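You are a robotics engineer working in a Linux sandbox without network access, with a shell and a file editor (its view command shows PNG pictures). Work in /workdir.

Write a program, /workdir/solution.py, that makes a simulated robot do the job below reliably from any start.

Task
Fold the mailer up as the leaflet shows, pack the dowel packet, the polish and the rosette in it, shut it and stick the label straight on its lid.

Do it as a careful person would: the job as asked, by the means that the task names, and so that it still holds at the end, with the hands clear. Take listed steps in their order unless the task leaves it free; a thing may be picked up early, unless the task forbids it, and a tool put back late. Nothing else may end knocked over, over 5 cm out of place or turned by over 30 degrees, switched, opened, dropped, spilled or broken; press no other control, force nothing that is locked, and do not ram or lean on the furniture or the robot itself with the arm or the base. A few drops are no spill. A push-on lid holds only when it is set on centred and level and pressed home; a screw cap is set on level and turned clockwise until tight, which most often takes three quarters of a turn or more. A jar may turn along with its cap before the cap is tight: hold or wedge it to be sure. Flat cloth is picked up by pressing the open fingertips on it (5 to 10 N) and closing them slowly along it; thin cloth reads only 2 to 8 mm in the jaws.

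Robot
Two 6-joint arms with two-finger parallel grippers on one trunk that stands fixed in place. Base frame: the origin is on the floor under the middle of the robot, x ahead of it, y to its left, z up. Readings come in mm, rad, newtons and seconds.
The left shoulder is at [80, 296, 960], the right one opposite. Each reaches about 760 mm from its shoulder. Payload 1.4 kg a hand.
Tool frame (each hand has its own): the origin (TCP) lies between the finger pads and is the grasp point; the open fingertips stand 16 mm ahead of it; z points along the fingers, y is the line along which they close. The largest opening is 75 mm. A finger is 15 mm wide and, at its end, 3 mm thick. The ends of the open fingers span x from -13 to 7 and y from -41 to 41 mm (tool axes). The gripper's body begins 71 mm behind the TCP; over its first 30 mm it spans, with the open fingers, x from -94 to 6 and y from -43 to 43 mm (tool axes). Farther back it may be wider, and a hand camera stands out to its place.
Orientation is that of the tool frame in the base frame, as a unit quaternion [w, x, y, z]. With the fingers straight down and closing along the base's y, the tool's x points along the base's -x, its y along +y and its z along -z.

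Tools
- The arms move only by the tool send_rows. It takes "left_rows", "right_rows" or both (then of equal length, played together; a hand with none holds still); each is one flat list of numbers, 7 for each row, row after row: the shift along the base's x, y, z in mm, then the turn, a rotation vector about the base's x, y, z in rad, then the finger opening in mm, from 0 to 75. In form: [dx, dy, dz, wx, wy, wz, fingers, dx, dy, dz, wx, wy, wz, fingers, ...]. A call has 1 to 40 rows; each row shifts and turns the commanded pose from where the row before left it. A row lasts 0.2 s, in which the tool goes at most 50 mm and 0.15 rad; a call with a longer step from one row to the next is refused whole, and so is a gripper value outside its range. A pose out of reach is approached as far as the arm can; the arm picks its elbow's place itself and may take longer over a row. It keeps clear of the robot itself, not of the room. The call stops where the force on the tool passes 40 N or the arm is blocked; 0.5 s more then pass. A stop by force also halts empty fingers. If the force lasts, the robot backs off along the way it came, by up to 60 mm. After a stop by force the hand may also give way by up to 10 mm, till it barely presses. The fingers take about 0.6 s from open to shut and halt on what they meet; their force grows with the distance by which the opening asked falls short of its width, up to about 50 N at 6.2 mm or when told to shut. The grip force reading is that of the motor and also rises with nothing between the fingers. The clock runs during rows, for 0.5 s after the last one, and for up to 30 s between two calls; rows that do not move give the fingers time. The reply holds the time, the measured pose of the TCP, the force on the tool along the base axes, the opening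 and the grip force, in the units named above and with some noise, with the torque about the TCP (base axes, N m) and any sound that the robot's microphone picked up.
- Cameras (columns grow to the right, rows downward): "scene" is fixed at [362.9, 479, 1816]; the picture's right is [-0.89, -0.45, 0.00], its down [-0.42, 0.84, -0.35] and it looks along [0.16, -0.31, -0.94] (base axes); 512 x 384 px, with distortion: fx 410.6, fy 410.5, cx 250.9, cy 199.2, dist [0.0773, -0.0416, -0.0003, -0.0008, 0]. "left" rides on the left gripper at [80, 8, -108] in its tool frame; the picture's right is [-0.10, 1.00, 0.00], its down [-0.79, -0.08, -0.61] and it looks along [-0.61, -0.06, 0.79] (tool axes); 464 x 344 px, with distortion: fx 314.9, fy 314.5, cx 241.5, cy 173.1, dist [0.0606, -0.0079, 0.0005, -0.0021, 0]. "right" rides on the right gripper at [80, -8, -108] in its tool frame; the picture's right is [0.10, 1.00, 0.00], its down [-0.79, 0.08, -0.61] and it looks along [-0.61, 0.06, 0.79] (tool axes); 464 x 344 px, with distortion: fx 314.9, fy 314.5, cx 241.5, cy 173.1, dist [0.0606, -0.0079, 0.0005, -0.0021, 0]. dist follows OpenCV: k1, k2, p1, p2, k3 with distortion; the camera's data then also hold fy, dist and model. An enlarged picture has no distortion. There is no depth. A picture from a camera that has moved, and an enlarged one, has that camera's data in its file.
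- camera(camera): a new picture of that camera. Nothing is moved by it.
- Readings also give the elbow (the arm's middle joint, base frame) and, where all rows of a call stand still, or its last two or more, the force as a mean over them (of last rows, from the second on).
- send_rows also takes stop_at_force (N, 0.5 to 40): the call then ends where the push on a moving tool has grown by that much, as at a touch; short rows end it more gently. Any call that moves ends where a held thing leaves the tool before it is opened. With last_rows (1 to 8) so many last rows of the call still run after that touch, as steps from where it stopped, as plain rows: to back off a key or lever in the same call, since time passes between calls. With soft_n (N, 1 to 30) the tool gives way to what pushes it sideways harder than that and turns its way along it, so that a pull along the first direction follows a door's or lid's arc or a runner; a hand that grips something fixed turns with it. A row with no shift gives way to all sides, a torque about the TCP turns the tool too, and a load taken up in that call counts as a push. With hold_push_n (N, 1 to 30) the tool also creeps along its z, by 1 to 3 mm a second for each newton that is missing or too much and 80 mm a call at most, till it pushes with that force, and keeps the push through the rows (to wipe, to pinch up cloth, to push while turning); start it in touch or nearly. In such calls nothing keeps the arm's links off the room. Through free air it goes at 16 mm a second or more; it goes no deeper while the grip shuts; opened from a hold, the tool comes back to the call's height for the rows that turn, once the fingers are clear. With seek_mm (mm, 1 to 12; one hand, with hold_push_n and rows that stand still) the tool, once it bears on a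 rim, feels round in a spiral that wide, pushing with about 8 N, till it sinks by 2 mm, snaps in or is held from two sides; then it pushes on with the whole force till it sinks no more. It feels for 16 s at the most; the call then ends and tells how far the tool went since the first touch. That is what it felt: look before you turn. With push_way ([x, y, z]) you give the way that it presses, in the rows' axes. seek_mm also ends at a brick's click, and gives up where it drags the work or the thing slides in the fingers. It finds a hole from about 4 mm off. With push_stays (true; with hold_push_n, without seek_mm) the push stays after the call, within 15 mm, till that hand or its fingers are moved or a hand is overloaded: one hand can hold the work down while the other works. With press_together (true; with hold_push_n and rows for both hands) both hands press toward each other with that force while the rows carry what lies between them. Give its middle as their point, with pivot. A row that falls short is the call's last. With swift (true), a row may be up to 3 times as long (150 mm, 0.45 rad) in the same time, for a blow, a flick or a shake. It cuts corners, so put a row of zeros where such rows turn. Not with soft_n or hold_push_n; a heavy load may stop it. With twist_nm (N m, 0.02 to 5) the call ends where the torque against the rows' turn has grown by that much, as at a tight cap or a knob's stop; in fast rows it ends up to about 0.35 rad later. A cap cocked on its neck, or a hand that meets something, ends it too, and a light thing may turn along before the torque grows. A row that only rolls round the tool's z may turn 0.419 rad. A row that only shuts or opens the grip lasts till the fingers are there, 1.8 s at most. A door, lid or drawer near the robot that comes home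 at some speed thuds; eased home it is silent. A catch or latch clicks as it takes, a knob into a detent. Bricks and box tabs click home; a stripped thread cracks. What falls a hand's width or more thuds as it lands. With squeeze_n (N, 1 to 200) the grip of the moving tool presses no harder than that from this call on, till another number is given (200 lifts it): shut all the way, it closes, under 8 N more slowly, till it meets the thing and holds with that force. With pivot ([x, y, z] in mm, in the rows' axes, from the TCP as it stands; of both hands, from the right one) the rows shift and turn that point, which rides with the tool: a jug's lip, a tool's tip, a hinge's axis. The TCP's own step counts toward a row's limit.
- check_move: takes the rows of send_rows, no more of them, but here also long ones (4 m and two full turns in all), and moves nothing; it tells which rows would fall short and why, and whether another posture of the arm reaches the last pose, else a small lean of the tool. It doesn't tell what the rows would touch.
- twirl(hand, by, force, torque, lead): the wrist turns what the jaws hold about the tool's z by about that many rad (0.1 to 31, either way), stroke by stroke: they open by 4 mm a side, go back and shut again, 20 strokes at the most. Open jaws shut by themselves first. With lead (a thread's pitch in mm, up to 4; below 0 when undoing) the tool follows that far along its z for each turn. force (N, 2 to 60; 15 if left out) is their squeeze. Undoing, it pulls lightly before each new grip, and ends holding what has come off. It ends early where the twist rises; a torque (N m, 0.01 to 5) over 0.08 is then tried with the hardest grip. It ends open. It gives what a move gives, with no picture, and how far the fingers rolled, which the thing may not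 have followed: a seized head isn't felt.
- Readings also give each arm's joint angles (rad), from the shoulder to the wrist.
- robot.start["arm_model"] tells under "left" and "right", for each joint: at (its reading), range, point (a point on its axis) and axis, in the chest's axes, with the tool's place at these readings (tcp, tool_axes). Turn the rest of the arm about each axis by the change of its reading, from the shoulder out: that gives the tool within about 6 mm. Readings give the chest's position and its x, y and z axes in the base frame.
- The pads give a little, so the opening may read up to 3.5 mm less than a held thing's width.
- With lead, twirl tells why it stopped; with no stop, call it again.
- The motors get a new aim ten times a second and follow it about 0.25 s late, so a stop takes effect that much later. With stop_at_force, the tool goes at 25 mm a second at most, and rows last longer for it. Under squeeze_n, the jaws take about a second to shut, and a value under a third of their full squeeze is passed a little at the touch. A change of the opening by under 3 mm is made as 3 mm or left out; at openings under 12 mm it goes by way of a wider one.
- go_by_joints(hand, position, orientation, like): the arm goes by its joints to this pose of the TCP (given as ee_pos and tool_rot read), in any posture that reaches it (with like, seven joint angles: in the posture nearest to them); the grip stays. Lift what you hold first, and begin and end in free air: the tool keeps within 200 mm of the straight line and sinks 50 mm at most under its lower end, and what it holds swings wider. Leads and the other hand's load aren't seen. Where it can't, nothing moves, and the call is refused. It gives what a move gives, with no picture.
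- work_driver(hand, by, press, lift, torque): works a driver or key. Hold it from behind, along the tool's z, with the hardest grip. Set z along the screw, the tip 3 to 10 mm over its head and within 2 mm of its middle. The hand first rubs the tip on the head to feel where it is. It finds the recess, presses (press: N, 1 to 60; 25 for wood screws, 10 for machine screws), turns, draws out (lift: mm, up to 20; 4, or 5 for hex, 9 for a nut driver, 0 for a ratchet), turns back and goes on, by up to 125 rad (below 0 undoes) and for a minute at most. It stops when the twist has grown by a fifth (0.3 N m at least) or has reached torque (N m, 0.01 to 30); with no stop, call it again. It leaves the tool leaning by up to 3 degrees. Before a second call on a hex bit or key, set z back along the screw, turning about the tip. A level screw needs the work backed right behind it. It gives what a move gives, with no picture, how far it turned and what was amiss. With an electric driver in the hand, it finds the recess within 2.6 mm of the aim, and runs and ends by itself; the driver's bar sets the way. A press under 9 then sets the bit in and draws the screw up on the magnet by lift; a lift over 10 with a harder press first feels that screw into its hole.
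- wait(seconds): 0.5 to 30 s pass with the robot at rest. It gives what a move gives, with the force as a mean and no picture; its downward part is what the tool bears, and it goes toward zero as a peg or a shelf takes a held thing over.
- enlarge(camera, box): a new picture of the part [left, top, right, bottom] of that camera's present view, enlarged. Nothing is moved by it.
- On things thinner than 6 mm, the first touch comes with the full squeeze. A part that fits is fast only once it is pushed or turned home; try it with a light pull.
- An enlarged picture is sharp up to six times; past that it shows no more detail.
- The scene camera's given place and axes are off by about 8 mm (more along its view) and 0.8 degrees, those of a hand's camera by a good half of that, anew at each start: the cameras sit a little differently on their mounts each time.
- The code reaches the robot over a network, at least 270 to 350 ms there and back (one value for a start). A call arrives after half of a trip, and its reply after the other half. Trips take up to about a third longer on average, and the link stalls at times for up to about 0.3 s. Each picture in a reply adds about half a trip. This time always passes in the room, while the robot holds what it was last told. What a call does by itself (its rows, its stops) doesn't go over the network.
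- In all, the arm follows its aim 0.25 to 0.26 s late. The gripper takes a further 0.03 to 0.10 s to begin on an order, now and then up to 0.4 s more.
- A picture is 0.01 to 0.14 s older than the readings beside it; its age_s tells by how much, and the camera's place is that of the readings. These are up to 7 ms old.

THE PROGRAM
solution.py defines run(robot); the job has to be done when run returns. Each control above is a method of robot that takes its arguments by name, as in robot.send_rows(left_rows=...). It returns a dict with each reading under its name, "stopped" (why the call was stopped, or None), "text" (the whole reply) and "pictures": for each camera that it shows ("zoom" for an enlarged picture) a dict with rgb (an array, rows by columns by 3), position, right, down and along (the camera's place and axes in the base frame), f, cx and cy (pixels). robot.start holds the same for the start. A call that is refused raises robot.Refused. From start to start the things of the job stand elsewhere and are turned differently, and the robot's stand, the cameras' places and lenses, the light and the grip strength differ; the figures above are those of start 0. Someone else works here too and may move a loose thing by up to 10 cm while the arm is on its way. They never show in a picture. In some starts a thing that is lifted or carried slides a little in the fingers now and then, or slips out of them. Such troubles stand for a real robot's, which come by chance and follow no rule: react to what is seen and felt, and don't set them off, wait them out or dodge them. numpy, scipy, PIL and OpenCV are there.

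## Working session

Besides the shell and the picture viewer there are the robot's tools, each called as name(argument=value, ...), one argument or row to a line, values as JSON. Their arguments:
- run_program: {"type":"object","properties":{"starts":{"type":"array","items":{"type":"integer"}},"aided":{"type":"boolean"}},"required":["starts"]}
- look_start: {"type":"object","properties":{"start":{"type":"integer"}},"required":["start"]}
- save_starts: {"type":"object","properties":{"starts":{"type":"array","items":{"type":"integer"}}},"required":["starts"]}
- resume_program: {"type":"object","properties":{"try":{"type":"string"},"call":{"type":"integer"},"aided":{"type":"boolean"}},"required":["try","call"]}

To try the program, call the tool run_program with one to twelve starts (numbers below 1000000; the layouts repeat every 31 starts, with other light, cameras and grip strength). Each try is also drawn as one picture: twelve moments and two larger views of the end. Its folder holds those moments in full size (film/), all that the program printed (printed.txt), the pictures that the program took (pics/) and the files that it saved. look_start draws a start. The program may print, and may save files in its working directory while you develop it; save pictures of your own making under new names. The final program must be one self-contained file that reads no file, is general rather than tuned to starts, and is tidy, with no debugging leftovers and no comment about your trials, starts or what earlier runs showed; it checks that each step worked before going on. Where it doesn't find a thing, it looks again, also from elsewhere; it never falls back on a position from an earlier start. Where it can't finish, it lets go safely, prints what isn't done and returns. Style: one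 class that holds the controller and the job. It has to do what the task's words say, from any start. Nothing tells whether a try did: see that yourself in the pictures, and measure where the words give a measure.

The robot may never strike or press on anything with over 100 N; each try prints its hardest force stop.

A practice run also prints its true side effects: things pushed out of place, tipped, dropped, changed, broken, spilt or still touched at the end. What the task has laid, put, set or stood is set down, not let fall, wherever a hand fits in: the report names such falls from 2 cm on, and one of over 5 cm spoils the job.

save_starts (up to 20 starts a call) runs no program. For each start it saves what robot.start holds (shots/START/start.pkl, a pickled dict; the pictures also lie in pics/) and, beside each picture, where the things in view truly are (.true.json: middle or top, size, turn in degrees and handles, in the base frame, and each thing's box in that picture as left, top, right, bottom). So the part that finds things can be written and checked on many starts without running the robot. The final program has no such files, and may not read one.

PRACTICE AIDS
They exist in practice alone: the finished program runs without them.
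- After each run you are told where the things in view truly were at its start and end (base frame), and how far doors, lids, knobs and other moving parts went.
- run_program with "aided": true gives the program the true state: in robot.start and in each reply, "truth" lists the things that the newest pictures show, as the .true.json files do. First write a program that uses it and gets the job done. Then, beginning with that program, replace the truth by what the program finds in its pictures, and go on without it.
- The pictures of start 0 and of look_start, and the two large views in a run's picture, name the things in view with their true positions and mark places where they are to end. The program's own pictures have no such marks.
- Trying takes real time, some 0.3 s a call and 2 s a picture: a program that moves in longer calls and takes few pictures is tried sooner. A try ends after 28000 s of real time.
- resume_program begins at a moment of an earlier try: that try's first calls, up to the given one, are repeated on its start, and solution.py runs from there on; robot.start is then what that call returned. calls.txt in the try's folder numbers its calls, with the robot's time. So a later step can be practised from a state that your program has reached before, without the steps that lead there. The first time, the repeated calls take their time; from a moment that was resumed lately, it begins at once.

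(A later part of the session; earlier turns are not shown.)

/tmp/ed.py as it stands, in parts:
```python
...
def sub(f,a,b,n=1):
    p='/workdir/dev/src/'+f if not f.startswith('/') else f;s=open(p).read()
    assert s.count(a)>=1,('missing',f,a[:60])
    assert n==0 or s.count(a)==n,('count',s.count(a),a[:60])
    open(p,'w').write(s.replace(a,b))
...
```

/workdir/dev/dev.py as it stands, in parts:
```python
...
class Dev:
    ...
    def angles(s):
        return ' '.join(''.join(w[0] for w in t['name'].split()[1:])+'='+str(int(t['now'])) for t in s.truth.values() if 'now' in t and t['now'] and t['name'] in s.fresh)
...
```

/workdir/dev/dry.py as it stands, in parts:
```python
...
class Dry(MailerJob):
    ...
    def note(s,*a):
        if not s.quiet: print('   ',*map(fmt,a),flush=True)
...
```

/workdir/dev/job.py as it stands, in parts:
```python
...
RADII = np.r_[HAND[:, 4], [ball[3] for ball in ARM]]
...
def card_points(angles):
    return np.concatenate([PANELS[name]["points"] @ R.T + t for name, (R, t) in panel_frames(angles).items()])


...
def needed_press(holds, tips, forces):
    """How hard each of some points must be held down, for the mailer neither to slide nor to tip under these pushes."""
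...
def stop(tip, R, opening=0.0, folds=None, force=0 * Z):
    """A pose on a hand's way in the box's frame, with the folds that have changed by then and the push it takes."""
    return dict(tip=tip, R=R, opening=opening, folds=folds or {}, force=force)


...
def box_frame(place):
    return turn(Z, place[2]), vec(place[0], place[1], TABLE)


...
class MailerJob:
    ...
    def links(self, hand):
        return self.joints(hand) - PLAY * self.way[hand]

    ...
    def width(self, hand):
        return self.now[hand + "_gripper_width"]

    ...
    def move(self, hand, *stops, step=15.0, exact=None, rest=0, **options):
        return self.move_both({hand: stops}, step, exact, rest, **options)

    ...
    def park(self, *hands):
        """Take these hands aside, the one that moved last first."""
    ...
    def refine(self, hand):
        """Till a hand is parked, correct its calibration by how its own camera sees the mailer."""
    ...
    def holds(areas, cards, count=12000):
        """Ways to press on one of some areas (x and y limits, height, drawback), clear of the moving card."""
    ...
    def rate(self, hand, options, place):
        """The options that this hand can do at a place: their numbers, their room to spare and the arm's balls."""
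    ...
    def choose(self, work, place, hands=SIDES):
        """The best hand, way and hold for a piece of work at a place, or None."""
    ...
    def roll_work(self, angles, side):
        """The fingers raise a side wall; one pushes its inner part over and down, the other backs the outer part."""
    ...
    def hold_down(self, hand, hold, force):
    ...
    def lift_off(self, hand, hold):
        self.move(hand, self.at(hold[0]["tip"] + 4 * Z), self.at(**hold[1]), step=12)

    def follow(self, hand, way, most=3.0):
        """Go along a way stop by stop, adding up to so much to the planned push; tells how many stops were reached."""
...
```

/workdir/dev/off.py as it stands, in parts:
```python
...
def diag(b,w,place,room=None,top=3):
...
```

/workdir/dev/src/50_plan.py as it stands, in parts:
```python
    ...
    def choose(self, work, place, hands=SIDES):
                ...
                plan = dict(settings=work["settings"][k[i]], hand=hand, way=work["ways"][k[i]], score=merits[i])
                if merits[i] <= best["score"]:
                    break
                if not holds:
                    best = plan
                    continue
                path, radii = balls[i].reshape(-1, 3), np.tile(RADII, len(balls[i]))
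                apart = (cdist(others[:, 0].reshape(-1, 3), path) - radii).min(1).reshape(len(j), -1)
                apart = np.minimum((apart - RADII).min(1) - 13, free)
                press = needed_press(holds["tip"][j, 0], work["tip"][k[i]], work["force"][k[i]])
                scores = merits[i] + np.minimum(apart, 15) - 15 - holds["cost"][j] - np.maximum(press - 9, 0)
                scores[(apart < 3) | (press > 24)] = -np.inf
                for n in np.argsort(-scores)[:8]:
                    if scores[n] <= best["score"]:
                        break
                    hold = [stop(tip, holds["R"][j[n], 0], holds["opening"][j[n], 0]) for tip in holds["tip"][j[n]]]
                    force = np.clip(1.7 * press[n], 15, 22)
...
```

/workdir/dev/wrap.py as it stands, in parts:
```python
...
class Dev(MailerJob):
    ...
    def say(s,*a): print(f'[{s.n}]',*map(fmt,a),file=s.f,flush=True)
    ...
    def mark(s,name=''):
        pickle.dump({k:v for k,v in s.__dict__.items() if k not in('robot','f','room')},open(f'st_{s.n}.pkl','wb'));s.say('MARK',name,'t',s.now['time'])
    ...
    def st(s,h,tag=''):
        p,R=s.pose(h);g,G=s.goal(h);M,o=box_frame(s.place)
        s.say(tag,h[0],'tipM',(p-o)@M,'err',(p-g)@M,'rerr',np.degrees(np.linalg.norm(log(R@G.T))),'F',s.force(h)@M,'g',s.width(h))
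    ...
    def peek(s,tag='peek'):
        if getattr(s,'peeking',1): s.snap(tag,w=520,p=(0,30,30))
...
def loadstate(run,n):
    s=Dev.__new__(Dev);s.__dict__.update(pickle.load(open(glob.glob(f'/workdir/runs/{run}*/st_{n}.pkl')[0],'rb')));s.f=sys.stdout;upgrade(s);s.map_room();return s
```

```bash
cd /workdir/dev; cat wrap.py exp.py; cat ../solution.py; cat dry.py off.py; cat l.sh build.sh ed.py
```

```text
import pickle,json,sys,os,time,traceback,glob,subprocess
from job import *
def fmt(x):
    if isinstance(x,(np.ndarray,float,np.floating)): return np.round(x,1).tolist()
    return x
LOC={'mailer':(0,0),'mailer back wall':(0,78.2),'mailer front wall':(0,-77.8),'mailer lid':(0,154.4)}
for s_,n_ in((1,'right'),(-1,'left')):
    for k_,v_ in{'back ear':(112,76.7),'front ear':(112.2,-76.6),'inner wall':(178.8,0),'outer wall':(120,0),'wall top':(149.8,0),'lid wing':(101,155.4)}.items():LOC[f'mailer {n_} {k_}']=(s_*v_[0],v_[1])
def truepose(T):
    T=[t for t in T if t['name'] in LOC and t['centre'][2]<743]
    a=np.array([complex(*LOC[t['name']]) for t in T]);b=np.array([complex(*t['centre'][:2]) for t in T])
    z=((b-b.mean())*np.conj(a-a.mean())).sum();z/=abs(z);o=b.mean()-z*a.mean();return vec(o.real,o.imag,np.degrees(np.angle(z)))
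STD={'time','chest position','chest axes'}|{h+'_'+k for h in SIDES for k in('ee_pos','tool_rot','wrist_force','moment','gripper_width','grip_force','joint angles','elbow')}
def short(n): return ''.join(w[0] for w in n.split())
def pname(t): return t['name'][7:].replace('lid wing','wing').replace('lid tuck','tuck').replace('tuck flap','tuck')
def upgrade(s):
    for k,v in dict(away=['right','left'],corrected={h:0*Z for h in SIDES},best=dict(s.angles)).items(): s.__dict__.setdefault(k,v)
class Dev(MailerJob):
    def __init__(s,robot,resume=None):
        f=open('log.txt','w')
        if resume:
            s.__dict__.update(pickle.load(open(glob.glob(f'/workdir/runs/{resume[0]}*/st_{resume[1]}.pkl')[0],'rb')));s.robot=robot
            if s.feeder is None: s.feeder=np.zeros((0,3))
            s.map_room();upgrade(s)
            if 'friction' not in s.__dict__: s.friction={h:FRICTION.copy() for h in SIDES};s.doubt={h:np.diag(DOUBT**2) for h in SIDES}
        else:
            s.n=0;s.truth={};s.fresh=[];super().__init__(robot);s.upd(robot.start)
        s.f=f;s.keep=True
    def upd(s,r):
        if r.get('truth'): s.fresh=[t['name'] for t in r['truth']]
        for t in r.get('truth') or []: s.truth[t['name']]=t
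    def say(s,*a): print(f'[{s.n}]',*map(fmt,a),file=s.f,flush=True)
    note=say
    def mark(s,name=''):
        pickle.dump({k:v for k,v in s.__dict__.items() if k not in('robot','f','room')},open(f'st_{s.n}.pkl','wb'));s.say('MARK',name,'t',s.now['time'])
    def call(s,name,**k):
        before={h:s.joints(h) for h in SIDES};r=super().call(name,**k);s.n+=1;s.upd(r)
        if name=='send_rows' and getattr(s,'verbose',0):
            for h in SIDES:
                if h+'_rows' in k:
                    D=lambda a:' '.join(f'{v:5.2f}' for v in np.degrees(a));q=s.joints(h);M,o=box_frame(s.place)
                    s.say(h[0],len(k[h+'_rows'])//7,'dq',D(q-before[h]),'| lag',D(s.command[h]-q),'| e',D(s.aim[h]-s.links(h)),'| w',D(s.friction[h]),(s.pose(h)[0]-s.goal(h)[0])@M)
        if r.get('stopped'): s.say('STOPPED',r['stopped'])
        for l in r['text'].split('\n'):
            if name=='send_rows' and l.split(':')[0] not in STD and 'joints allow' not in l and 'mean force' not in l and 'stops so far' not in l and 'stopped in' not in l: s.say('TEXT',l[:300])
        return r
    def play(s,plans,**k):
        s.lastplan=[a for a,_ in list(plans.values())[0]]
        return super().play(plans,**k)
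    def look(s,hand=None,box=None):
        pic=super().look(hand,box)
        if s.keep:
            name=f"p{s.n:04d}{(hand or 's')[0]}"
            cv2.imwrite(name+'.png',pic['rgb'][:,:,::-1])
            d={k:v for k,v in pic.items() if k not in('rgb','warmth','light','hidden')}
            d.update(hidden=cv2.imencode('.png',pic['hidden'])[1],truth={n:s.truth[n] for n in s.fresh},place=s.place,angles=dict(s.angles),poses={h:(*s.pose(h),s.width(h),s.links(h)) for h in SIDES})
            pickle.dump(d,open(name+'.pic','wb'))
        return pic
    def tang(s):
        return ' '.join(short(pname(t))+'='+str(int(t['now'])) for t in s.truth.values() if t.get('now') and t['name'] in s.fresh)
    def take_truth(s):
        for t in s.truth.values():
            if 'now' in t and pname(t) in s.angles and t['name'] in s.fresh: s.angles[pname(t)]=float(t['now'])
    def st(s,h,tag=''):
        p,R=s.pose(h);g,G=s.goal(h);M,o=box_frame(s.place)
        s.say(tag,h[0],'tipM',(p-o)@M,'err',(p-g)@M,'rerr',np.degrees(np.linalg.norm(log(R@G.T))),'F',s.force(h)@M,'g',s.width(h))
    def tq(s,h,tag=''):
        q=s.joints(h);p,R,pts,ax=s.forward(h,q);J=np.vstack([cross(ax,p-pts).T/1000,ax.T]);t=-J.T@np.r_[s.force(h),s.now[h+'_moment']];lag=s.command[h]-q
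        s.say(tag,h[0],'lag',np.degrees(lag),'tq',np.round(t,2).tolist(),'K',(t/lag).round().tolist(),'F',s.force(h))
    def W(s,p,R=None,g=None,F=None):
        M,o=box_frame(s.place)
        return (None if p is None else o+M@vec(*p),None if R is None else M@R,g,None if F is None else M@vec(*F))
    def snap(s,name='',p=(0,0,20),w=420):
        pic=s.zoom(s.W(p)[0],w);t=s.truth.get('mailer inside');s.say(name,s.tang(),'| in',t and (t.get('top'),t['yaw']));return pic
    def watch(s):
        if getattr(s,'watching',0): s.peek('')
    def peek(s,tag='peek'):
        if getattr(s,'peeking',1): s.snap(tag,w=520,p=(0,30,30))
    def check(s,*outcomes):
        t=time.process_time();s.inspect(*outcomes);s.say('seen',s.place,' '.join(f'{short(n)}={a:.0f}' for n,a in s.angles.items() if abs(a)>.5),'| true',s.tang(),s.tplace(),round(time.process_time()-t,1))
    def tplace(s):
        t=s.truth.get('mailer inside');m=s.truth.get('mailer');return t and (t.get('top') or t.get('centre'),t['yaw']),m and (m['centre'],m['yaw'])
def loadpic(f):
    d=pickle.load(open(f[:-4]+'.pic','rb'));d['rgb']=cv2.imread(f[:-4]+'.png')[:,:,::-1].copy();d['hidden']=cv2.imdecode(d['hidden'],0)
    rgb=cv2.GaussianBlur(d['rgb'].astype(np.float32),(0,0),.7);d['warmth']=1.25*rgb[...,0]-rgb[...,2];d['light']=100*np.log(rgb.mean(2)+20)
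    return d
def loadstate(run,n):
    s=Dev.__new__(Dev);s.__dict__.update(pickle.load(open(glob.glob(f'/workdir/runs/{run}*/st_{n}.pkl')[0],'rb')));s.f=sys.stdout;upgrade(s);s.map_room();return s

from wrap import *
def load(b,h):
    J=b.true_pose(h,b.joints(h))[2][:3];t=STIFFNESS*(b.command[h]-b.joints(h)-b.way[h]*FRICTION);w=1/(STIFFNESS*FRICTION)
    return np.linalg.lstsq(J.T*w[:,None],t*w,rcond=None)[0]@box_frame(b.place)[0]
def slide_to(b,target):
    target=vec(*target)
    for _ in range(4):
        places,costs,first_leg=b.routes()
        off=np.c_[places[:,:2]-target[:2],3*wrap(places[:,2]-target[2])]
        leg=first_leg(np.linalg.norm(off,axis=1).argmin());b.note('leg',leg and (leg[0],leg[1]['tip'].round(),len(leg[2]),leg[2][-1].round()))
        if leg is None: break
        b.slide(*leg);b.check()
        if np.linalg.norm(np.r_[b.place[:2]-target[:2],3*wrap(b.place[2]-target[2])])<20: break
    b.mark('slid')
def nudge(b,name,top,reach=42,across=None):
    panel=PANELS[name];angles=b.angles;rest=angles[name]
    def script(across,tilt,lean,flip):
        way=[];point=(panel['hinge']+across*panel['axis']+reach*panel['out'])*[1,1,0]
        R=pusher(-panel['out'],tilt,lean,flip)
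        for a in np.linspace(rest-5,top,5):
            tip,normal=touching({**angles,name:a},name,point,R,0);way.append(stop(tip,R,0,{name:a},.5*normal))
        out=way[0]['tip']+10*panel['out']
        return [stop(out-45*R[:,2],R),stop(out,R)]+way
    ch=[(abs(lean)/10,across,tilt,lean,flip) for across,tilt,lean,flip in product((-70,-40,0,40,70),(15,30,45),(-50,-35,-15,0,15,35,50),(1,-1))]
    return b.lay_out(angles,script,ch,b.base_area()+b.side_areas(angles))
def nudge(b,name,top):
    angles=b.angles;rest=angles[name]
    def script(side,tilt,lean,flip):
        s=SIDES[side];way=[];point=vec(s*108,165,0)
        R=pusher(-Y,tilt,-s*lean,flip)
        for a in np.linspace(rest-3,top,6):
            tip,normal=touching({**angles,name:a},side+' wing',point,R,0);way.append(stop(tip,R,0,{name:a},.2*normal))
        out=way[0]['tip']+10*Y
        return [stop(out-45*R[:,2],R),stop(out,R)]+way
    ch=[(abs(lean-50)/10,side,tilt,lean,flip) for side,tilt,lean,flip in product(SIDES,(-10,5,15,30),(30,45,60,75),(1,-1))]
    return b.lay_out(angles,script,ch,b.base_area()+b.side_areas(angles))
def do(b,work,action,aim={},name=''):
    plan=b.choose(work,b.place);b.carry_out(plan,action);b.angles={**b.angles,**aim};b.check([dict(aim)]);b.mark(name)
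import sys; sys.path.insert(0,'/workdir/dev')
from exp import *
def run(robot):
    b=Dev(robot,('062',961))
    SIDES.pop('left');SIDES['left']=-1
    b.angles.update({'left wall top':31,'left inner wall':71,'lid':10})
    try:
        b.watching=1;b.fold_once()
    except Exception: b.say(traceback.format_exc())
"""kinematic dry run"""
from off import *
class Dry(MailerJob):
    def __init__(s,b,quiet=True):
        s.__dict__.update(b.__dict__);s.__dict__.pop('note',0);s.quiet=quiet;s.rows=0;s.legs=0;s.w={h:0. for h in SIDES};s.lines=[]
    def note(s,*a):
        if not s.quiet: print('   ',*map(fmt,a),flush=True)
    say=note
    def mark(s,*a):pass
    def st(s,*a):pass
    def watch(s):pass
    def peek(s,*a):pass
    def joints(s,h): return s.aim[h] if h in s.aim else super().joints(h)
    def links(s,h): return s.joints(h)
    def width(s,h): return 13.4 if 16<s.grip[h]<19 else max(s.grip[h],2.)
    def play(s,plans,**k):
        for h,p in plans.items(): s.grip[h]=p[-1][1];s.command[h]=p[-1][0]
        s.rows+=max(map(len,plans.values()))+5
        return dict(stopped=None,text='')
    def learn_friction(s,*a):pass
    def look(s,*a):pass
    def zoom(s,*a):pass
    def refine(s,*a):pass
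    def check(s,*a):
        s.park(*SIDES);s.angles={**s.angles,**(a[0] if a else {})}
    def slide(s,*a): s.legs+=1;super().slide(*a)
    def carry_out(s,plan,action):
        s.lines.append(f"{plan['hand'][0]} {plan['score']:.0f}");super().carry_out(plan,action)
def whole(b,steps=99):
    t=time.time()
    try:
        for _ in range(steps):
            legs=b.legs;name=b.fold_once()
            if not name: break
            print(f'  {short(name)}:{b.lines[-1]}'+(f' @{b.legs-legs}{b.place.round().astype(int).tolist()}' if b.legs>legs else ''),end='',flush=True)
    except Failure as e: print(' FAIL',e,traceback.format_exc() if not b.quiet else [f.name for f in traceback.extract_tb(e.__traceback__)][1:],end='')
    print(f'  | {b.rows*.2:.0f}s cpu {time.time()-t:.0f}')
if __name__=='__main__':
    for a in sys.argv[1:]:
        print(a,end=' ')
        if ':' in a: r,n=a.split(':');whole(Dry(loadstate(r,int(n)),quiet=False))
        else: whole(Dry(world(int(a))))
from wrap import *
class Fake:
    class Refused(Exception): pass
    def __init__(s,i): s.start=pickle.load(open(f'/workdir/shots/{i}/start.pkl','rb'))
    def camera(s,camera): return dict(pictures={camera:dict(s.start['pictures'][camera])})
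    def enlarge(s,camera,box):
        p=dict(s.start['pictures'][camera]);p['rgb']=p['rgb'];return dict(pictures={'zoom':p})
def fake(i):
    b=MailerJob(Fake(i));T=json.load(open(glob.glob(f'/workdir/shots/{i}/pics/*scene*.true.json')[0]))
    return b,{t['name']:t for t in (T if isinstance(T,list) else T['things'])}
def sheet(ims,n,name='a'):
    ims=list(ims)
    while len(ims)%n: ims.append(ims[0]*0)
    cv2.imwrite(f'/workdir/pics/{name}.png',np.vstack([np.hstack(ims[i:i+n]) for i in range(0,len(ims),n)]))
LAY=pickle.load(open('/workdir/dev/layouts.pkl','rb'))
def world(i):
    b,T=fake(i);L=LAY[i];b.place=L['place'].copy();b.edge=L['edge'];b.end=L['end'];c=L['clutter'];b.clutter=c[(c[:,0]>b.edge+360)|((c[:,1]>380)&(c[:,2]<770)&(c[:,0]>b.edge+120))]
    b.note=lambda *a:print('   ',*map(fmt,a))
    if 'label' in T: b.note_label((vec(*T['label']['centre']),T['label']['yaw']-90))
    else: b.note_label((vec(T['label feeder']['centre'][0]-43,T['label feeder']['centre'][1],815),180))
    b.things={n:dict(middle=vec(*T[n]['centre']),yaw=T[n]['yaw'],points=block(T[n]['centre'],THINGS[n],T[n]['yaw'])) for n in THINGS if n in T}
    b.map_room();return b
def diag(b,w,place,room=None,top=3):
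    M,o=box_frame(place)
    for hand in SIDES:
        q,sl=b.solve(hand,o+w['tip']@M.T,M@w['R']);balls=b.balls(hand,q,w['opening'])
        G=np.stack([b.gaps(balls[:,i],c,place,touch=TOUCH) for i,c in enumerate(w['cards'])],1)
        sp=np.minimum(G.min((1,2)),80*sl.min(1)-2.6)
        for i in np.argsort(-sp)[:top]:
            s_,k=np.unravel_index(G[i].argmin(),G[i].shape);lo,hi=b.chain[hand]['range'].T;j=sl[i].argmin()
            print(hand,i,w.get('settings',[0]*999)[i],'gap',G[i].min().round(1),'stop',s_,'ball',k,HAND[k].tolist() if k<len(HAND) else ARM[k-len(HAND)],'at',((balls[i,s_,k]-o)@M).round(),'slack',sl[i].min().round(2),'stop',j,'joint',np.minimum(q[i,j]-lo,hi-q[i,j]).argmin())
        if w['holds']: print('  holds for',OTHER[hand],len(b.rate(OTHER[hand],w['holds'],place)[0]),'of',len(w['holds']['tip']))
#!/bin/sh
d=$(ls -d /workdir/runs/${1:-*}* | tail -1); echo $d; cut -c1-${2:-260} $d/log.txt
#!/bin/sh
cat /workdir/dev/src/*.py > /workdir/dev/job.py
import re
def sub(f,a,b,n=1):
    p='/workdir/dev/src/'+f if not f.startswith('/') else f;s=open(p).read()
    assert s.count(a)>=1,('missing',f,a[:60])
    assert n==0 or s.count(a)==n,('count',s.count(a),a[:60])
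    open(p,'w').write(s.replace(a,b))
def fn(f,name,new):
    """replace a whole method/function (with decorators) by new text"""
    p='/workdir/dev/src/'+f;s=open(p).read()
    m=re.search(r'^( *)(@staticmethod\n *)?def '+name+r'\(',s,re.M);assert m,name
    ind=m.group(1);rest=s[m.end():]
    e=re.search(r'\n+(?='+(ind+r'(def |@|# -)' if ind else r'\S')+')',rest)
    end=m.end()+(e.start() if e else len(rest.rstrip('\n')))
    if not new.strip(): s=s[:m.start()].rstrip('\n')+s[end:]
    else: s=s[:m.start()]+new.strip('\n')+s[end:]
    open(p,'w').write(s)
def add(f,new):
    p='/workdir/dev/src/'+f;s=open(p).read() if __import__('os').path.exists(p) else ''
    open(p,'w').write(s.rstrip('\n')+('\n\n' if s else '\n')+new.strip('\n')+'\n')
```

View /workdir/dev/pics/leaf.png

```text
The path /workdir/dev/pics/leaf.png does not exist. Please provide a valid path.
```

View /workdir/pics/leaf.png

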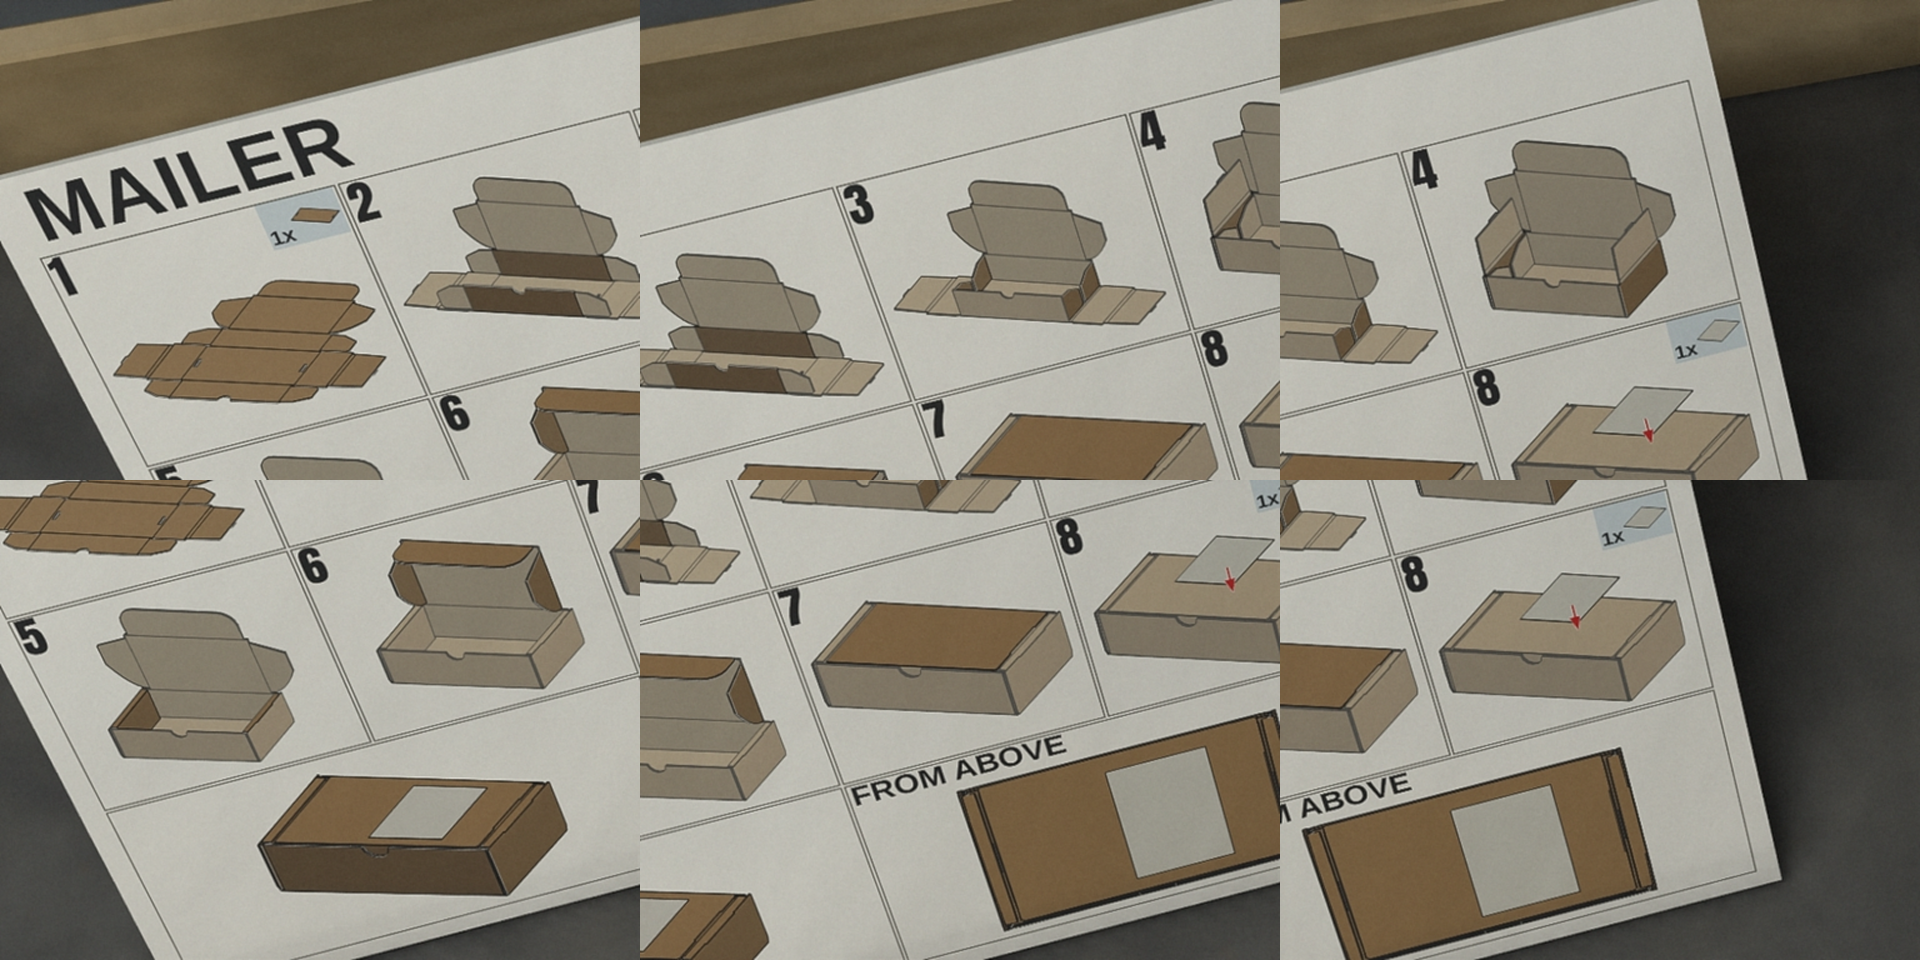

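```bash
cd /workdir/dev; sh l.sh 063 230 | tail -60; ls /workdir/runs/063*/ | head -50
```

```text
[961] fold roll the right outer wall None
[961] best 174.4 3 40
[961] target [415.9, 87.1, -73.0] ('right', 5, array([415.91729603,  87.06360683, -72.98915022]))
[964] refine right [3.6, 0.4, 1.2] 97.1 140
[966] taken r tipM [28.7, -49.5, 36.9] err [-1.3, 2.1, 0.9] rerr 0.5 F [-1.4, 1.8, 0.6] g 2.5
[967] slid r tipM [30.0, -49.2, 36.5] err [0.0, 2.4, 0.5] rerr 0.5 F [0.7, -2.1, -0.1] g 2.5
[968] slid r tipM [29.1, -50.0, 36.6] err [-0.9, 1.6, 0.6] rerr 0.6 F [1.2, -0.9, 0.3] g 2.5
[972] match 1 90.2 395.5 []
[972] seen [418.8, 87.5, -72.9] fw=84 bw=78 l=10 lfe=93 rfe=78 lbe=91 rbe=95 lw=10 low=52 row=6 lwt=33 liw=76 | true lwt=31 (([423.0, 91.0, 743.0], -72.0), ([420.0, 90.0, 741.0], -72.0)) 0.9
[972] MARK relocated t 2618.3
[972] plan right (7.0, -24, 35, -45, 1) -5.9 [-42.6, -14.1, 5.2] [0.3, 0.1, -0.9] [0.3, 0.9, 0.2] 0.0 15.0
[974] refine left [0.7, 0.1, 0.4] 64.5 121
[976] hold l tipM [-47.1, -16.6, 2.7] err [-4.6, -2.5, -2.6] rerr 1.0 F [-1.2, 1.0, 18.5] g 0.0
[978] refine right [-0.1, 1.6, -0.2] 95.2 151
[983] [0, 0, 5] plan [-0.  0.  0.] extra [0. 0. 0.] r tipM [200.3, -24.7, 3.7] err [8.6, -0.7, -0.9] rerr 1.1 F [4.0, 0.4, 2.2] g 0.0
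[984]  fw=83 row=4 rwt=2 riw=-1 lfe=88 bw=77 low=48 lwt=31 liw=72 lbe=88 | in ([423.0, 91.0, 743.0], -72.0)
[985] [3, 3, 13] plan [-0.1  0.   0.4] extra [-1.7  0.7 -0.9] r tipM [199.8, -24.2, 4.4] err [8.2, -0.2, -4.1] rerr 1.2 F [5.4, -0.8, -1.4] g 0.0
[986]  fw=83 row=4 rwt=2 riw=-1 lfe=88 bw=77 low=48 lwt=31 liw=72 lbe=88 | in ([423.0, 91.0, 743.0], -72.0)
[987] [5, 6, 23] plan [-0.5  0.   0.6] extra [-2.8  0.8 -0.6] r tipM [188.8, -23.9, 36.3] err [4.6, 0.1, -0.4] rerr 0.6 F [5.5, -1.9, 1.0] g 0.0
[988]  fw=83 row=9 rwt=15 riw=10 lfe=88 bw=77 low=48 lwt=31 liw=72 lbe=88 | in ([423.0, 92.0, 743.0], -72.0)
[989] [5, 6, 35] plan [-0.6  0.   0.5] extra [-2.8  0.9 -0.8] r tipM [171.2, -20.5, 56.5] err [-1.7, 3.6, 0.0] rerr 0.8 F [2.1, -0.6, -0.4] g 0.0
[990]  fw=83 row=23 rwt=18 riw=13 lfe=88 bw=77 low=48 lwt=31 liw=72 lbe=88 | in ([423.0, 92.0, 743.0], -72.0)
[991] [5, 6, 47] plan [-0.7  0.   0.4] extra [-2.1  0.1 -0.1] r tipM [149.4, -24.0, 73.5] err [-7.5, 0.0, -0.2] rerr 1.9 F [1.4, -0.1, -1.4] g 0.0
[992]  rfe=77 fw=82 row=43 rwt=14 riw=7 lfe=88 low=48 lwt=31 liw=72 lbe=88 | in ([423.0, 92.0, 743.0], -72.0)
[993] [5, 6, 60] plan [-0.7  0.   0.2] extra [-0.6 -0.5  0.8] r tipM [134.2, -24.5, 85.4] err [-3.7, -0.5, -1.2] rerr 1.0 F [1.2, -0.4, -1.3] g 0.0
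[994]  rfe=81 fw=81 row=56 rwt=12 riw=5 lfe=88 low=48 lwt=31 liw=72 lbe=88 | in ([423.0, 92.0, 743.0], -72.0)
[995] [5, 6, 74] plan [-0.8  0.   0.1] extra [ 0.2 -0.8  1.5] r tipM [115.2, -25.0, 93.3] err [-1.0, -1.1, -1.4] rerr 0.7 F [1.2, -1.9, -0.3] g 0.0
[996]  rfe=84 fw=81 row=70 rwt=11 riw=5 lfe=88 low=48 lwt=31 liw=72 lbe=88 | in ([423.0, 92.0, 743.0], -72.0)
[997] [5, 6, 88] plan [-0.8  0.  -0.1] extra [ 0.4 -0.8  1.9] r tipM [92.3, -23.0, 101.9] err [-0.6, 1.0, 4.3] rerr 0.4 F [1.1, -2.2, 0.4] g 0.0
[998]  rfe=88 fw=81 rwt=11 riw=5 lfe=88 bw=77 low=48 lwt=31 liw=72 lbe=88 | in ([423.0, 92.0, 743.0], -72.0)
[999] [90, 0, 0] plan [-0.9  0.   0. ] extra [ 0.2 -0.5  0.8] r tipM [105.8, -27.5, 78.4] err [0.4, -3.5, -5.5] rerr 1.2 F [0.3, 1.3, -1.2] g 14.6
[1000]  rfe=88 fw=81 row=85 rwt=9 riw=2 lfe=88 low=48 lwt=31 liw=72 lbe=88 | in ([423.0, 92.0, 743.0], -72.0)
[1001] [90, 24, 2] plan [-2.4  0.  -1.2] extra [ 0.5 -0.9  1.9] r tipM [96.7, -27.9, 78.1] err [-0.1, -3.9, -2.9] rerr 0.8 F [3.5, -3.4, 0.1] g 22.3
[1002]  rfe=106 fw=80 row=92 rwt=13 riw=5 lfe=88 low=48 lwt=31 liw=72 lbe=88 | in ([423.0, 92.0, 743.0], -72.0)
[1003] [90, 48, 5] plan [-1.7  0.  -2.3] extra [ 0.5 -0.5  1.8] r tipM [92.0, -26.1, 72.8] err [0.7, -2.1, -0.7] rerr 0.6 F [3.8, -2.2, 3.9] g 31.3
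[1004]  rfe=114 fw=80 row=93 rwt=29 riw=10 lfe=88 low=48 lwt=31 liw=72 lbe=88 | in ([423.0, 92.0, 743.0], -72.0)
[1005] [90, 71, 8] plan [-0.6  0.  -3. ] extra [0.3 0.1 1.4] r tipM [93.1, -18.1, 67.2] err [5.4, 5.9, 4.3] rerr 1.6 F [3.6, -1.8, 3.4] g 37.2
[1006]  rfe=115 fw=80 row=93 rwt=41 riw=10 lfe=88 low=48 lwt=31 liw=72 lbe=88 | in ([423.0, 92.0, 743.0], -72.0)
[1007] [90, 95, 10] plan [ 0.9  0.  -3.2] extra [-0.5 -0.2  0.8] r tipM [90.5, -15.2, 58.3] err [3.9, 8.8, 7.0] rerr 2.2 F [1.2, 0.6, 4.4] g 37.2
[1008]  rfe=115 fw=80 row=93 rwt=65 riw=9 lfe=88 rbe=106 low=48 liw=72 lbe=88 | in ([423.0, 92.0, 743.0], -72.0)
[1009] [90, 94, 30] plan [ 1.6  0.  -2.4] extra [-1.2 -0.6  0.1] r tipM [79.6, -15.1, 54.2] err [-5.1, 8.9, 9.9] rerr 2.5 F [1.1, -2.8, 4.9] g 37.2
[1010]  rfe=107 fw=80 row=92 rwt=73 riw=17 lfe=88 rbe=105 low=48 liw=72 lbe=88 | in ([423.0, 92.0, 743.0], -72.0)
[1011] [90, 92, 50] plan [ 2.   0.  -1.6] extra [-0.9 -0.9 -0.7] r tipM [78.9, -14.2, 47.2] err [-5.9, 9.8, 10.8] rerr 2.8 F [0.2, -0.6, 5.6] g 32.5
[1012]  rfe=104 fw=80 row=92 rwt=70 riw=42 lfe=88 rbe=103 low=48 liw=72 lbe=88 | in ([423.0, 92.0, 743.0], -72.0)
[1013] [90, 91, 70] plan [ 2.2  0.  -0.7] extra [-0.7 -1.2 -1.7] r tipM [81.9, -14.3, 39.2] err [-5.0, 9.7, 9.8] rerr 2.6 F [-1.2, 0.7, 4.8] g 23.6
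[1014]  rfe=94 fw=80 row=90 rwt=67 riw=74 lfe=88 rbe=95 low=48 liw=72 lbe=88 | in ([423.0, 92.0, 743.0], -72.0)
[1015] [90, 90, 90] plan [ 2.1  0.  -0. ] extra [-0.5 -1.6 -2.5] r tipM [87.5, -14.8, 36.3] err [-3.2, 9.2, 11.7] rerr 2.6 F [0.5, -3.6, 8.7] g 12.7
[1016]  rfe=89 fw=80 row=89 rwt=63 riw=105 lfe=88 rbe=89 low=48 liw=72 lbe=88 | in ([423.0, 92.0, 743.0], -72.0)
[1017] [90, 90, 90] plan [ 2.1  0.  -0. ] extra [-0.4 -0.7 -2.9] r tipM [90.9, -13.3, 33.6] err [0.2, 10.7, 8.9] rerr 2.6 F [-3.4, -0.3, 6.9] g 12.1
[1018]  rfe=89 fw=80 row=89 rwt=64 riw=108 lfe=88 rbe=89 low=48 liw=72 lbe=88 | in ([423.0, 92.0, 743.0], -72.0)
[1019] pinched r tipM [87.9, -14.1, 32.7] err [-2.9, 9.9, 8.1] rerr 2.4 F [0.4, 0.3, 4.4] g 8.4
[1020] peek rfe=89 fw=80 row=90 rwt=63 riw=116 lfe=88 rbe=89 low=48 liw=72 lbe=88 | in ([424.0, 92.0, 743.0], -72.0)
[1021] pressed r tipM [88.1, -16.0, 30.2] err [0.2, -2.0, -2.6] rerr 0.7 F [0.6, -4.4, 9.0] g 8.4
[1022] peek rfe=89 fw=80 row=90 rwt=62 riw=116 lfe=88 rbe=89 low=48 liw=72 lbe=88 | in ([424.0, 92.0, 743.0], -72.0)
[1027] MARK done t 2715.7
[1032] match 1 88.4 337.8 ['right wall top', 'right inner wall']
[1034] match 2 76.9 377.6 ['right wall top', 'right inner wall']
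[1036] match 3 71.2 537.4 ['right wall top', 'right inner wall']
[1036] seen [418.7, 87.5, -73.1] fw=79 bw=81 l=10 lfe=90 rfe=82 lbe=88 rbe=95 lw=9 low=49 row=54 lwt=30 rwt=51 liw=74 riw=57 | true rfe=87 fw=78 row=53 rwt=38 riw=68 rbe=87 rw=0 l=8 t=1 (([423.0, 91.0, 743.0], -72.0), ([419.0, 90.
[1036] MARK roll the right outer wall t 2746.9
calls.txt
film
film.png
log.txt
p0964r.pic
p0964r.png
p0972s.pic
p0972s.png
p0974l.pic
p0974l.png
p0978r.pic
p0978r.png
p0984s.pic
p0984s.png
p0986s.pic
p0986s.png
p0988s.pic
p0988s.png
p0990s.pic
p0990s.png
p0992s.pic
p0992s.png
p0994s.pic
p0994s.png
p0996s.pic
p0996s.png
p0998s.pic
p0998s.png
p1000s.pic
p1000s.png
p1002s.pic
p1002s.png
p1004s.pic
p1004s.png
p1006s.pic
p1006s.png
p1008s.pic
p1008s.png
p1010s.pic
p1010s.png
p1012s.pic
p1012s.png
p1014s.pic
p1014s.png
p1016s.pic
p1016s.png
p1018s.pic
p1018s.png
p1020s.pic
p1020s.png
```

```bash
cd /workdir/dev; cat > latch.py <<'E'
from exp import *
def press_pose(b,hand,areas,angles):
    card=card_points(angles);H=b.holds(areas,[card,card],30000)
    k0=H['opening'][:,0]==0
    H={k:(v[k0] if k!='cards' else v) for k,v in H.items()}
    j,free,balls=b.rate(hand,H,b.place)
    other=b.balls(OTHER[hand],b.links(OTHER[hand]),b.width(OTHER[hand]))
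    apart=((cdist(balls.reshape(-1,3),other)-RADII).min(1).reshape(len(j),2,-1)-RADII)
    apart=np.minimum(apart[:,:,:22].min((1,2))+5,apart[:,:,22:].min((1,2))-10)
    sc=np.minimum(np.minimum(apart,free),15)-H['cost'][j]*3
    n=sc.argmax();b.note('press',len(j),sc[n],apart[n],free[n],H['tip'][j[n],0],H['R'][j[n],0][:,2],H['R'][j[n],0][:,1])
    return [stop(t,H['R'][j[n],0],0.) for t in H['tip'][j[n]]]
def go(b,side):
    s=SIDES[side];work=b.roll_work(b.angles,side);plan=b.choose(work,b.place)
    hand,hold,way=plan['hand'],plan['hold'],plan['way'];o=OTHER[hand]
    b.note('plan',hand,plan['settings'],plan['score'])
    b.park(*SIDES);b.hold_down(o,hold,plan['press']);b.go(hand,*b.at(**way[0])[:3]);b.refine(hand)
    b.move(hand,b.at(**way[1]),step=12,exact=1.5);b.follow(hand,way[2:-1])
    b.move(hand,(None,None,0),rest=4,squeeze_n=8);b.st(hand,'pinched');b.peek();b.mark('pinched')
    b.lift_off(o,hold);b.peek()
    b.angles={**b.angles,f'{side} outer wall':90,f'{side} wall top':90,f'{side} inner wall':90}
    p=press_pose(b,o,[(s*87,s*88.5,-30,30,59,0)],b.angles)
    b.go(o,*b.at(**p[1])[:3]);b.refine(o);b.move(o,b.at(p[0]['tip']+4*Z),step=12,exact=1.5);b.mark('over');b.peek()
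    for f in (2,5,9,14,20):
        b.move(o,b.at(p[0]['tip']-2*Z,force=-f*Z),rest=2);b.st(o,f'press {f}');b.peek()
    b.lift_off(o,p);b.peek();b.mark('pressed')
    b.move(hand,(None,None,24),rest=2);b.peek();b.move(hand,b.at(**way[-1]));b.park(*SIDES);b.peek();b.mark('end')
if __name__=='__main__':
    from dry import *
    b=Dry(loadstate('063',1036),quiet=False);b.angles.update({'right wall top':38,'right inner wall':68});go(b,'right')
E
time python3 latch.py
cat > ../solution.py <<'E'
import sys; sys.path.insert(0,'/workdir/dev')
from latch import *
def run(robot):
    b=Dev(robot,('063',1036));b.watching=0
    b.angles.update({'right wall top':38,'right inner wall':68})
    try: go(b,'right')
    except Exception: b.say(traceback.format_exc())
E
```

```text
Traceback (most recent call last):
  File "/workdir/dev/latch.py", line 30, in <module>
    b=Dry(loadstate('063',1036),quiet=False);b.angles.update({'right wall top':38,'right inner wall':68});go(b,'right')
                                                                                                          ~~^^^^^^^^^^^
  File "/workdir/dev/latch.py", line 15, in go
    hand,hold,way=plan['hand'],plan['hold'],plan['way'];o=OTHER[hand]
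                  ~~~~^^^^^^^^
TypeError: 'NoneType' object is not subscriptable

real	0m5.095s
user	0m4.746s
sys	0m0.301s
```

```bash
cd /workdir/dev; cat > /tmp/t.py <<'E'
from dry import *
b=Dry(loadstate('063',1036),quiet=False);b.angles.update({'right wall top':38,'right inner wall':68,'left wall top':31,'left inner wall':72})
for side in SIDES:
    w=b.roll_work(b.angles,side);p=b.choose(w,b.place);print(side,p and (p['hand'],p['settings'],p['score']));diag(b,w,b.place)
E
PYTHONPATH=. python3 /tmp/t.py
```

```text
Traceback (most recent call last):
  File "/tmp/t.py", line 1, in <module>
    from dry import *
  File "/workdir/dev/dry.py", line 2, in <module>
    from off import *
  File "/workdir/dev/off.py", line 1, in <module>
    from wrap import *
  File "/workdir/dev/wrap.py", line 2, in <module>
    from job import *
  File "/workdir/dev/job.py", line 9, in <module>
    import cv2
ModuleNotFoundError: No module named 'cv2'
```

```bash
cd /workdir/dev; cat > r.sh <<'E'
#!/bin/sh
cd /workdir/dev; PYTHONPATH=$PYTHONPATH:/workdir/dev exec python3 "$@"
E
chmod +x r.sh; ./r.sh /tmp/t.py
```

```text
left None
left 27 (4.666666666666667, -12, 35, 25, -1) gap 13.5 stop 13 ball 6 [-4.0, -5.0, -38.0, -1.0, 10.0] at [-80. -24.  61.] slack 0.49 stop 0 joint 2
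left 19 (2.666666666666667, -12, 45, 25, -1) gap 12.9 stop 0 ball 39 [84.0, 0.0, -127.0, 0.0, 26.0] at [-172. -163.  148.] slack 0.4 stop 0 joint 2
left 53 (3.3333333333333335, 12, 45, 35, -1) gap 12.1 stop 13 ball 6 [-4.0, -5.0, -38.0, -1.0, 10.0] at [-80.  -7.  58.] slack 0.29 stop 0 joint 2
  holds for right 64 of 135
right 47 (5.0, 0, 35, 45, -1) gap -2.7 stop 0 ball 39 [84.0, 0.0, -127.0, 0.0, 26.0] at [-127. -185.   98.] slack -0.05 stop 1 joint 2
right 31 (6.0, -12, 35, 45, -1) gap -14.1 stop 0 ball 39 [84.0, 0.0, -127.0, 0.0, 26.0] at [-127. -197.   98.] slack 0.09 stop 0 joint 3
right 12 (6.333333333333334, -24, 35, 35, 1) gap 3.8 stop 0 ball 30 [-78.0, -40.0, -101.0, 0.0, 17.0] at [-168. -175.   93.] slack -0.23 stop 6 joint 5
  holds for left 52 of 135
right None
left 15 (7.0, -24, 35, -45, -1) gap 12.1 stop 12 ball 6 [-4.0, -5.0, -38.0, -1.0, 10.0] at [ 75. -54.  51.] slack 0.24 stop 11 joint 5
left 29 (5.333333333333334, -12, 35, -35, -1) gap 9.8 stop 13 ball 8 [-24.0, -5.0, -40.0, -1.0, 10.0] at [ 80. -55.  44.] slack 0.15 stop 0 joint 3
left 13 (6.333333333333334, -24, 35, -35, -1) gap 10.1 stop 10 ball 8 [-24.0, -5.0, -40.0, -1.0, 10.0] at [ 67. -67.  55.] slack 0.14 stop 0 joint 3
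  holds for right 87 of 198
right 2 (3.666666666666667, -24, 45, -25, 1) gap 13.5 stop 13 ball 7 [-4.0, 5.0, -38.0, 1.0, 10.0] at [ 80. -36.  61.] slack 0.97 stop 0 joint 2
right 10 (5.666666666666667, -24, 35, -25, 1) gap 13.5 stop 13 ball 7 [-4.0, 5.0, -38.0, 1.0, 10.0] at [ 80. -36.  61.] slack 1.02 stop 0 joint 2
right 26 (4.666666666666667, -12, 35, -25, 1) gap 13.5 stop 13 ball 7 [-4.0, 5.0, -38.0, 1.0, 10.0] at [ 80. -24.  61.] slack 1.08 stop 0 joint 2
  holds for left 107 of 198
```

```bash
cd /workdir/dev; cat >> off.py <<'E'
def diag2(b,work,place,top=4):
    holds=work['holds'];M,origin=box_frame(place)
    for hand in SIDES:
        k,spare,balls=b.rate(hand,work,place)
        if not len(k): continue
        j,free,others=b.rate(OTHER[hand],holds,place)
        if not len(j): continue
        for i in np.argsort(-(np.minimum(spare,15)-work['cost'][k]))[:top]:
            path,radii=balls[i].reshape(-1,3),np.tile(RADII,len(balls[i]))
            D=(cdist(others[:,0].reshape(-1,3),path)-radii).reshape(len(j),len(RADII),-1)-RADII[None,:,None]
            ap=D.min((1,2));n=ap.argmax();a,c=np.unravel_index(D[n].argmin(),D[n].shape)
            press=needed_press(holds['tip'][j,0],work['tip'][k[i]],work['force'][k[i]])
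            print(hand,work['settings'][k[i]],'apart',ap[n].round(1),'holder ball',a,'worker stop,ball',divmod(c,len(RADII)),'press',press[n].round(1),press.min().round(1),holds['tip'][j[n],0].round(),holds['R'][j[n],0][:,2].round(2))
E
cat > /tmp/t.py <<'E'
from dry import *
b=Dry(loadstate('063',1036),quiet=False);b.angles.update({'right wall top':38,'right inner wall':68,'left wall top':31,'left inner wall':72})
for side in SIDES:
    w=b.roll_work(b.angles,side);diag2(b,w,b.place)
E
./r.sh /tmp/t.py
```

```text
left (2.666666666666667, -12, 45, 25, -1) apart 11.0 holder ball 20 worker stop,ball (np.int64(6), np.int64(6)) press 4.3 3.8 [16. -1.  7.] [-0.53  0.21 -0.82]
left (4.666666666666667, -12, 35, 25, -1) apart 11.0 holder ball 20 worker stop,ball (np.int64(6), np.int64(6)) press 4.3 3.8 [16. -1.  7.] [-0.53  0.21 -0.82]
left (3.3333333333333335, 12, 45, 35, -1) apart 11.7 holder ball 20 worker stop,ball (np.int64(13), np.int64(22)) press 4.4 3.8 [16. -1.  7.] [-0.53  0.21 -0.82]
left (1.6666666666666667, 0, 45, 25, -1) apart 14.4 holder ball 20 worker stop,ball (np.int64(13), np.int64(22)) press 4.5 3.8 [ 28. -18.   6.] [-0.44  0.28 -0.85]
left (5.0, 0, 35, -45, 1) apart -65.4 holder ball 44 worker stop,ball (np.int64(0), np.int64(44)) press 3.9 3.8 [-18.   2.   8.] [-0.23  0.64 -0.73]
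left (7.0, -24, 35, -45, -1) apart -28.3 holder ball 39 worker stop,ball (np.int64(13), np.int64(16)) press 4.7 3.8 [-25.  -3.   7.] [-0.4   0.37 -0.84]
left (6.0, -12, 35, -45, 1) apart -69.9 holder ball 44 worker stop,ball (np.int64(0), np.int64(44)) press 5.4 3.8 [-39.  26.   8.] [-0.38  0.65 -0.66]
left (5.333333333333334, -12, 35, -35, -1) apart -50.3 holder ball 44 worker stop,ball (np.int64(3), np.int64(44)) press 3.8 3.8 [-24. -12.   7.] [-0.36  0.43 -0.83]
right (2.666666666666667, -12, 45, -25, 1) apart 10.5 holder ball 33 worker stop,ball (np.int64(6), np.int64(11)) press 4.3 3.8 [-26. -25.   6.] [ 0.45  0.06 -0.89]
right (3.666666666666667, -24, 45, -25, 1) apart 11.1 holder ball 21 worker stop,ball (np.int64(13), np.int64(25)) press 3.8 3.8 [-15. -23.   7.] [ 0.53  0.14 -0.84]
right (2.3333333333333335, 0, 45, -35, 1) apart 9.9 holder ball 33 worker stop,ball (np.int64(13), np.int64(29)) press 4.8 3.8 [-26. -25.   6.] [ 0.45  0.06 -0.89]
right (4.666666666666667, -12, 35, -25, 1) apart 10.5 holder ball 33 worker stop,ball (np.int64(6), np.int64(11)) press 4.3 3.8 [-26. -25.   6.] [ 0.45  0.06 -0.89]
```

```bash
cd /workdir/dev; cat > /tmp/e1.py <<'E'
from ed import *
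sub('50_plan.py',"apart = np.minimum((apart - RADII).min(1) - 13, free)","apart = np.minimum((apart - RADII).min(1) - 6, free)")
E
./r.sh /tmp/e1.py; sh build.sh; time python3 latch.py | cut -c1-250
```

```text
    plan right (2.666666666666667, -12, 45, -25, 1) -3.4
    press 225 -28.8 -11.4 19.8 [88.3, -27.9, 63.3] [0.8, 0.3, -0.5] [-0.6, 0.3, -0.7]
real	0m12.240s
user	0m12.036s
sys	0m0.290s
```

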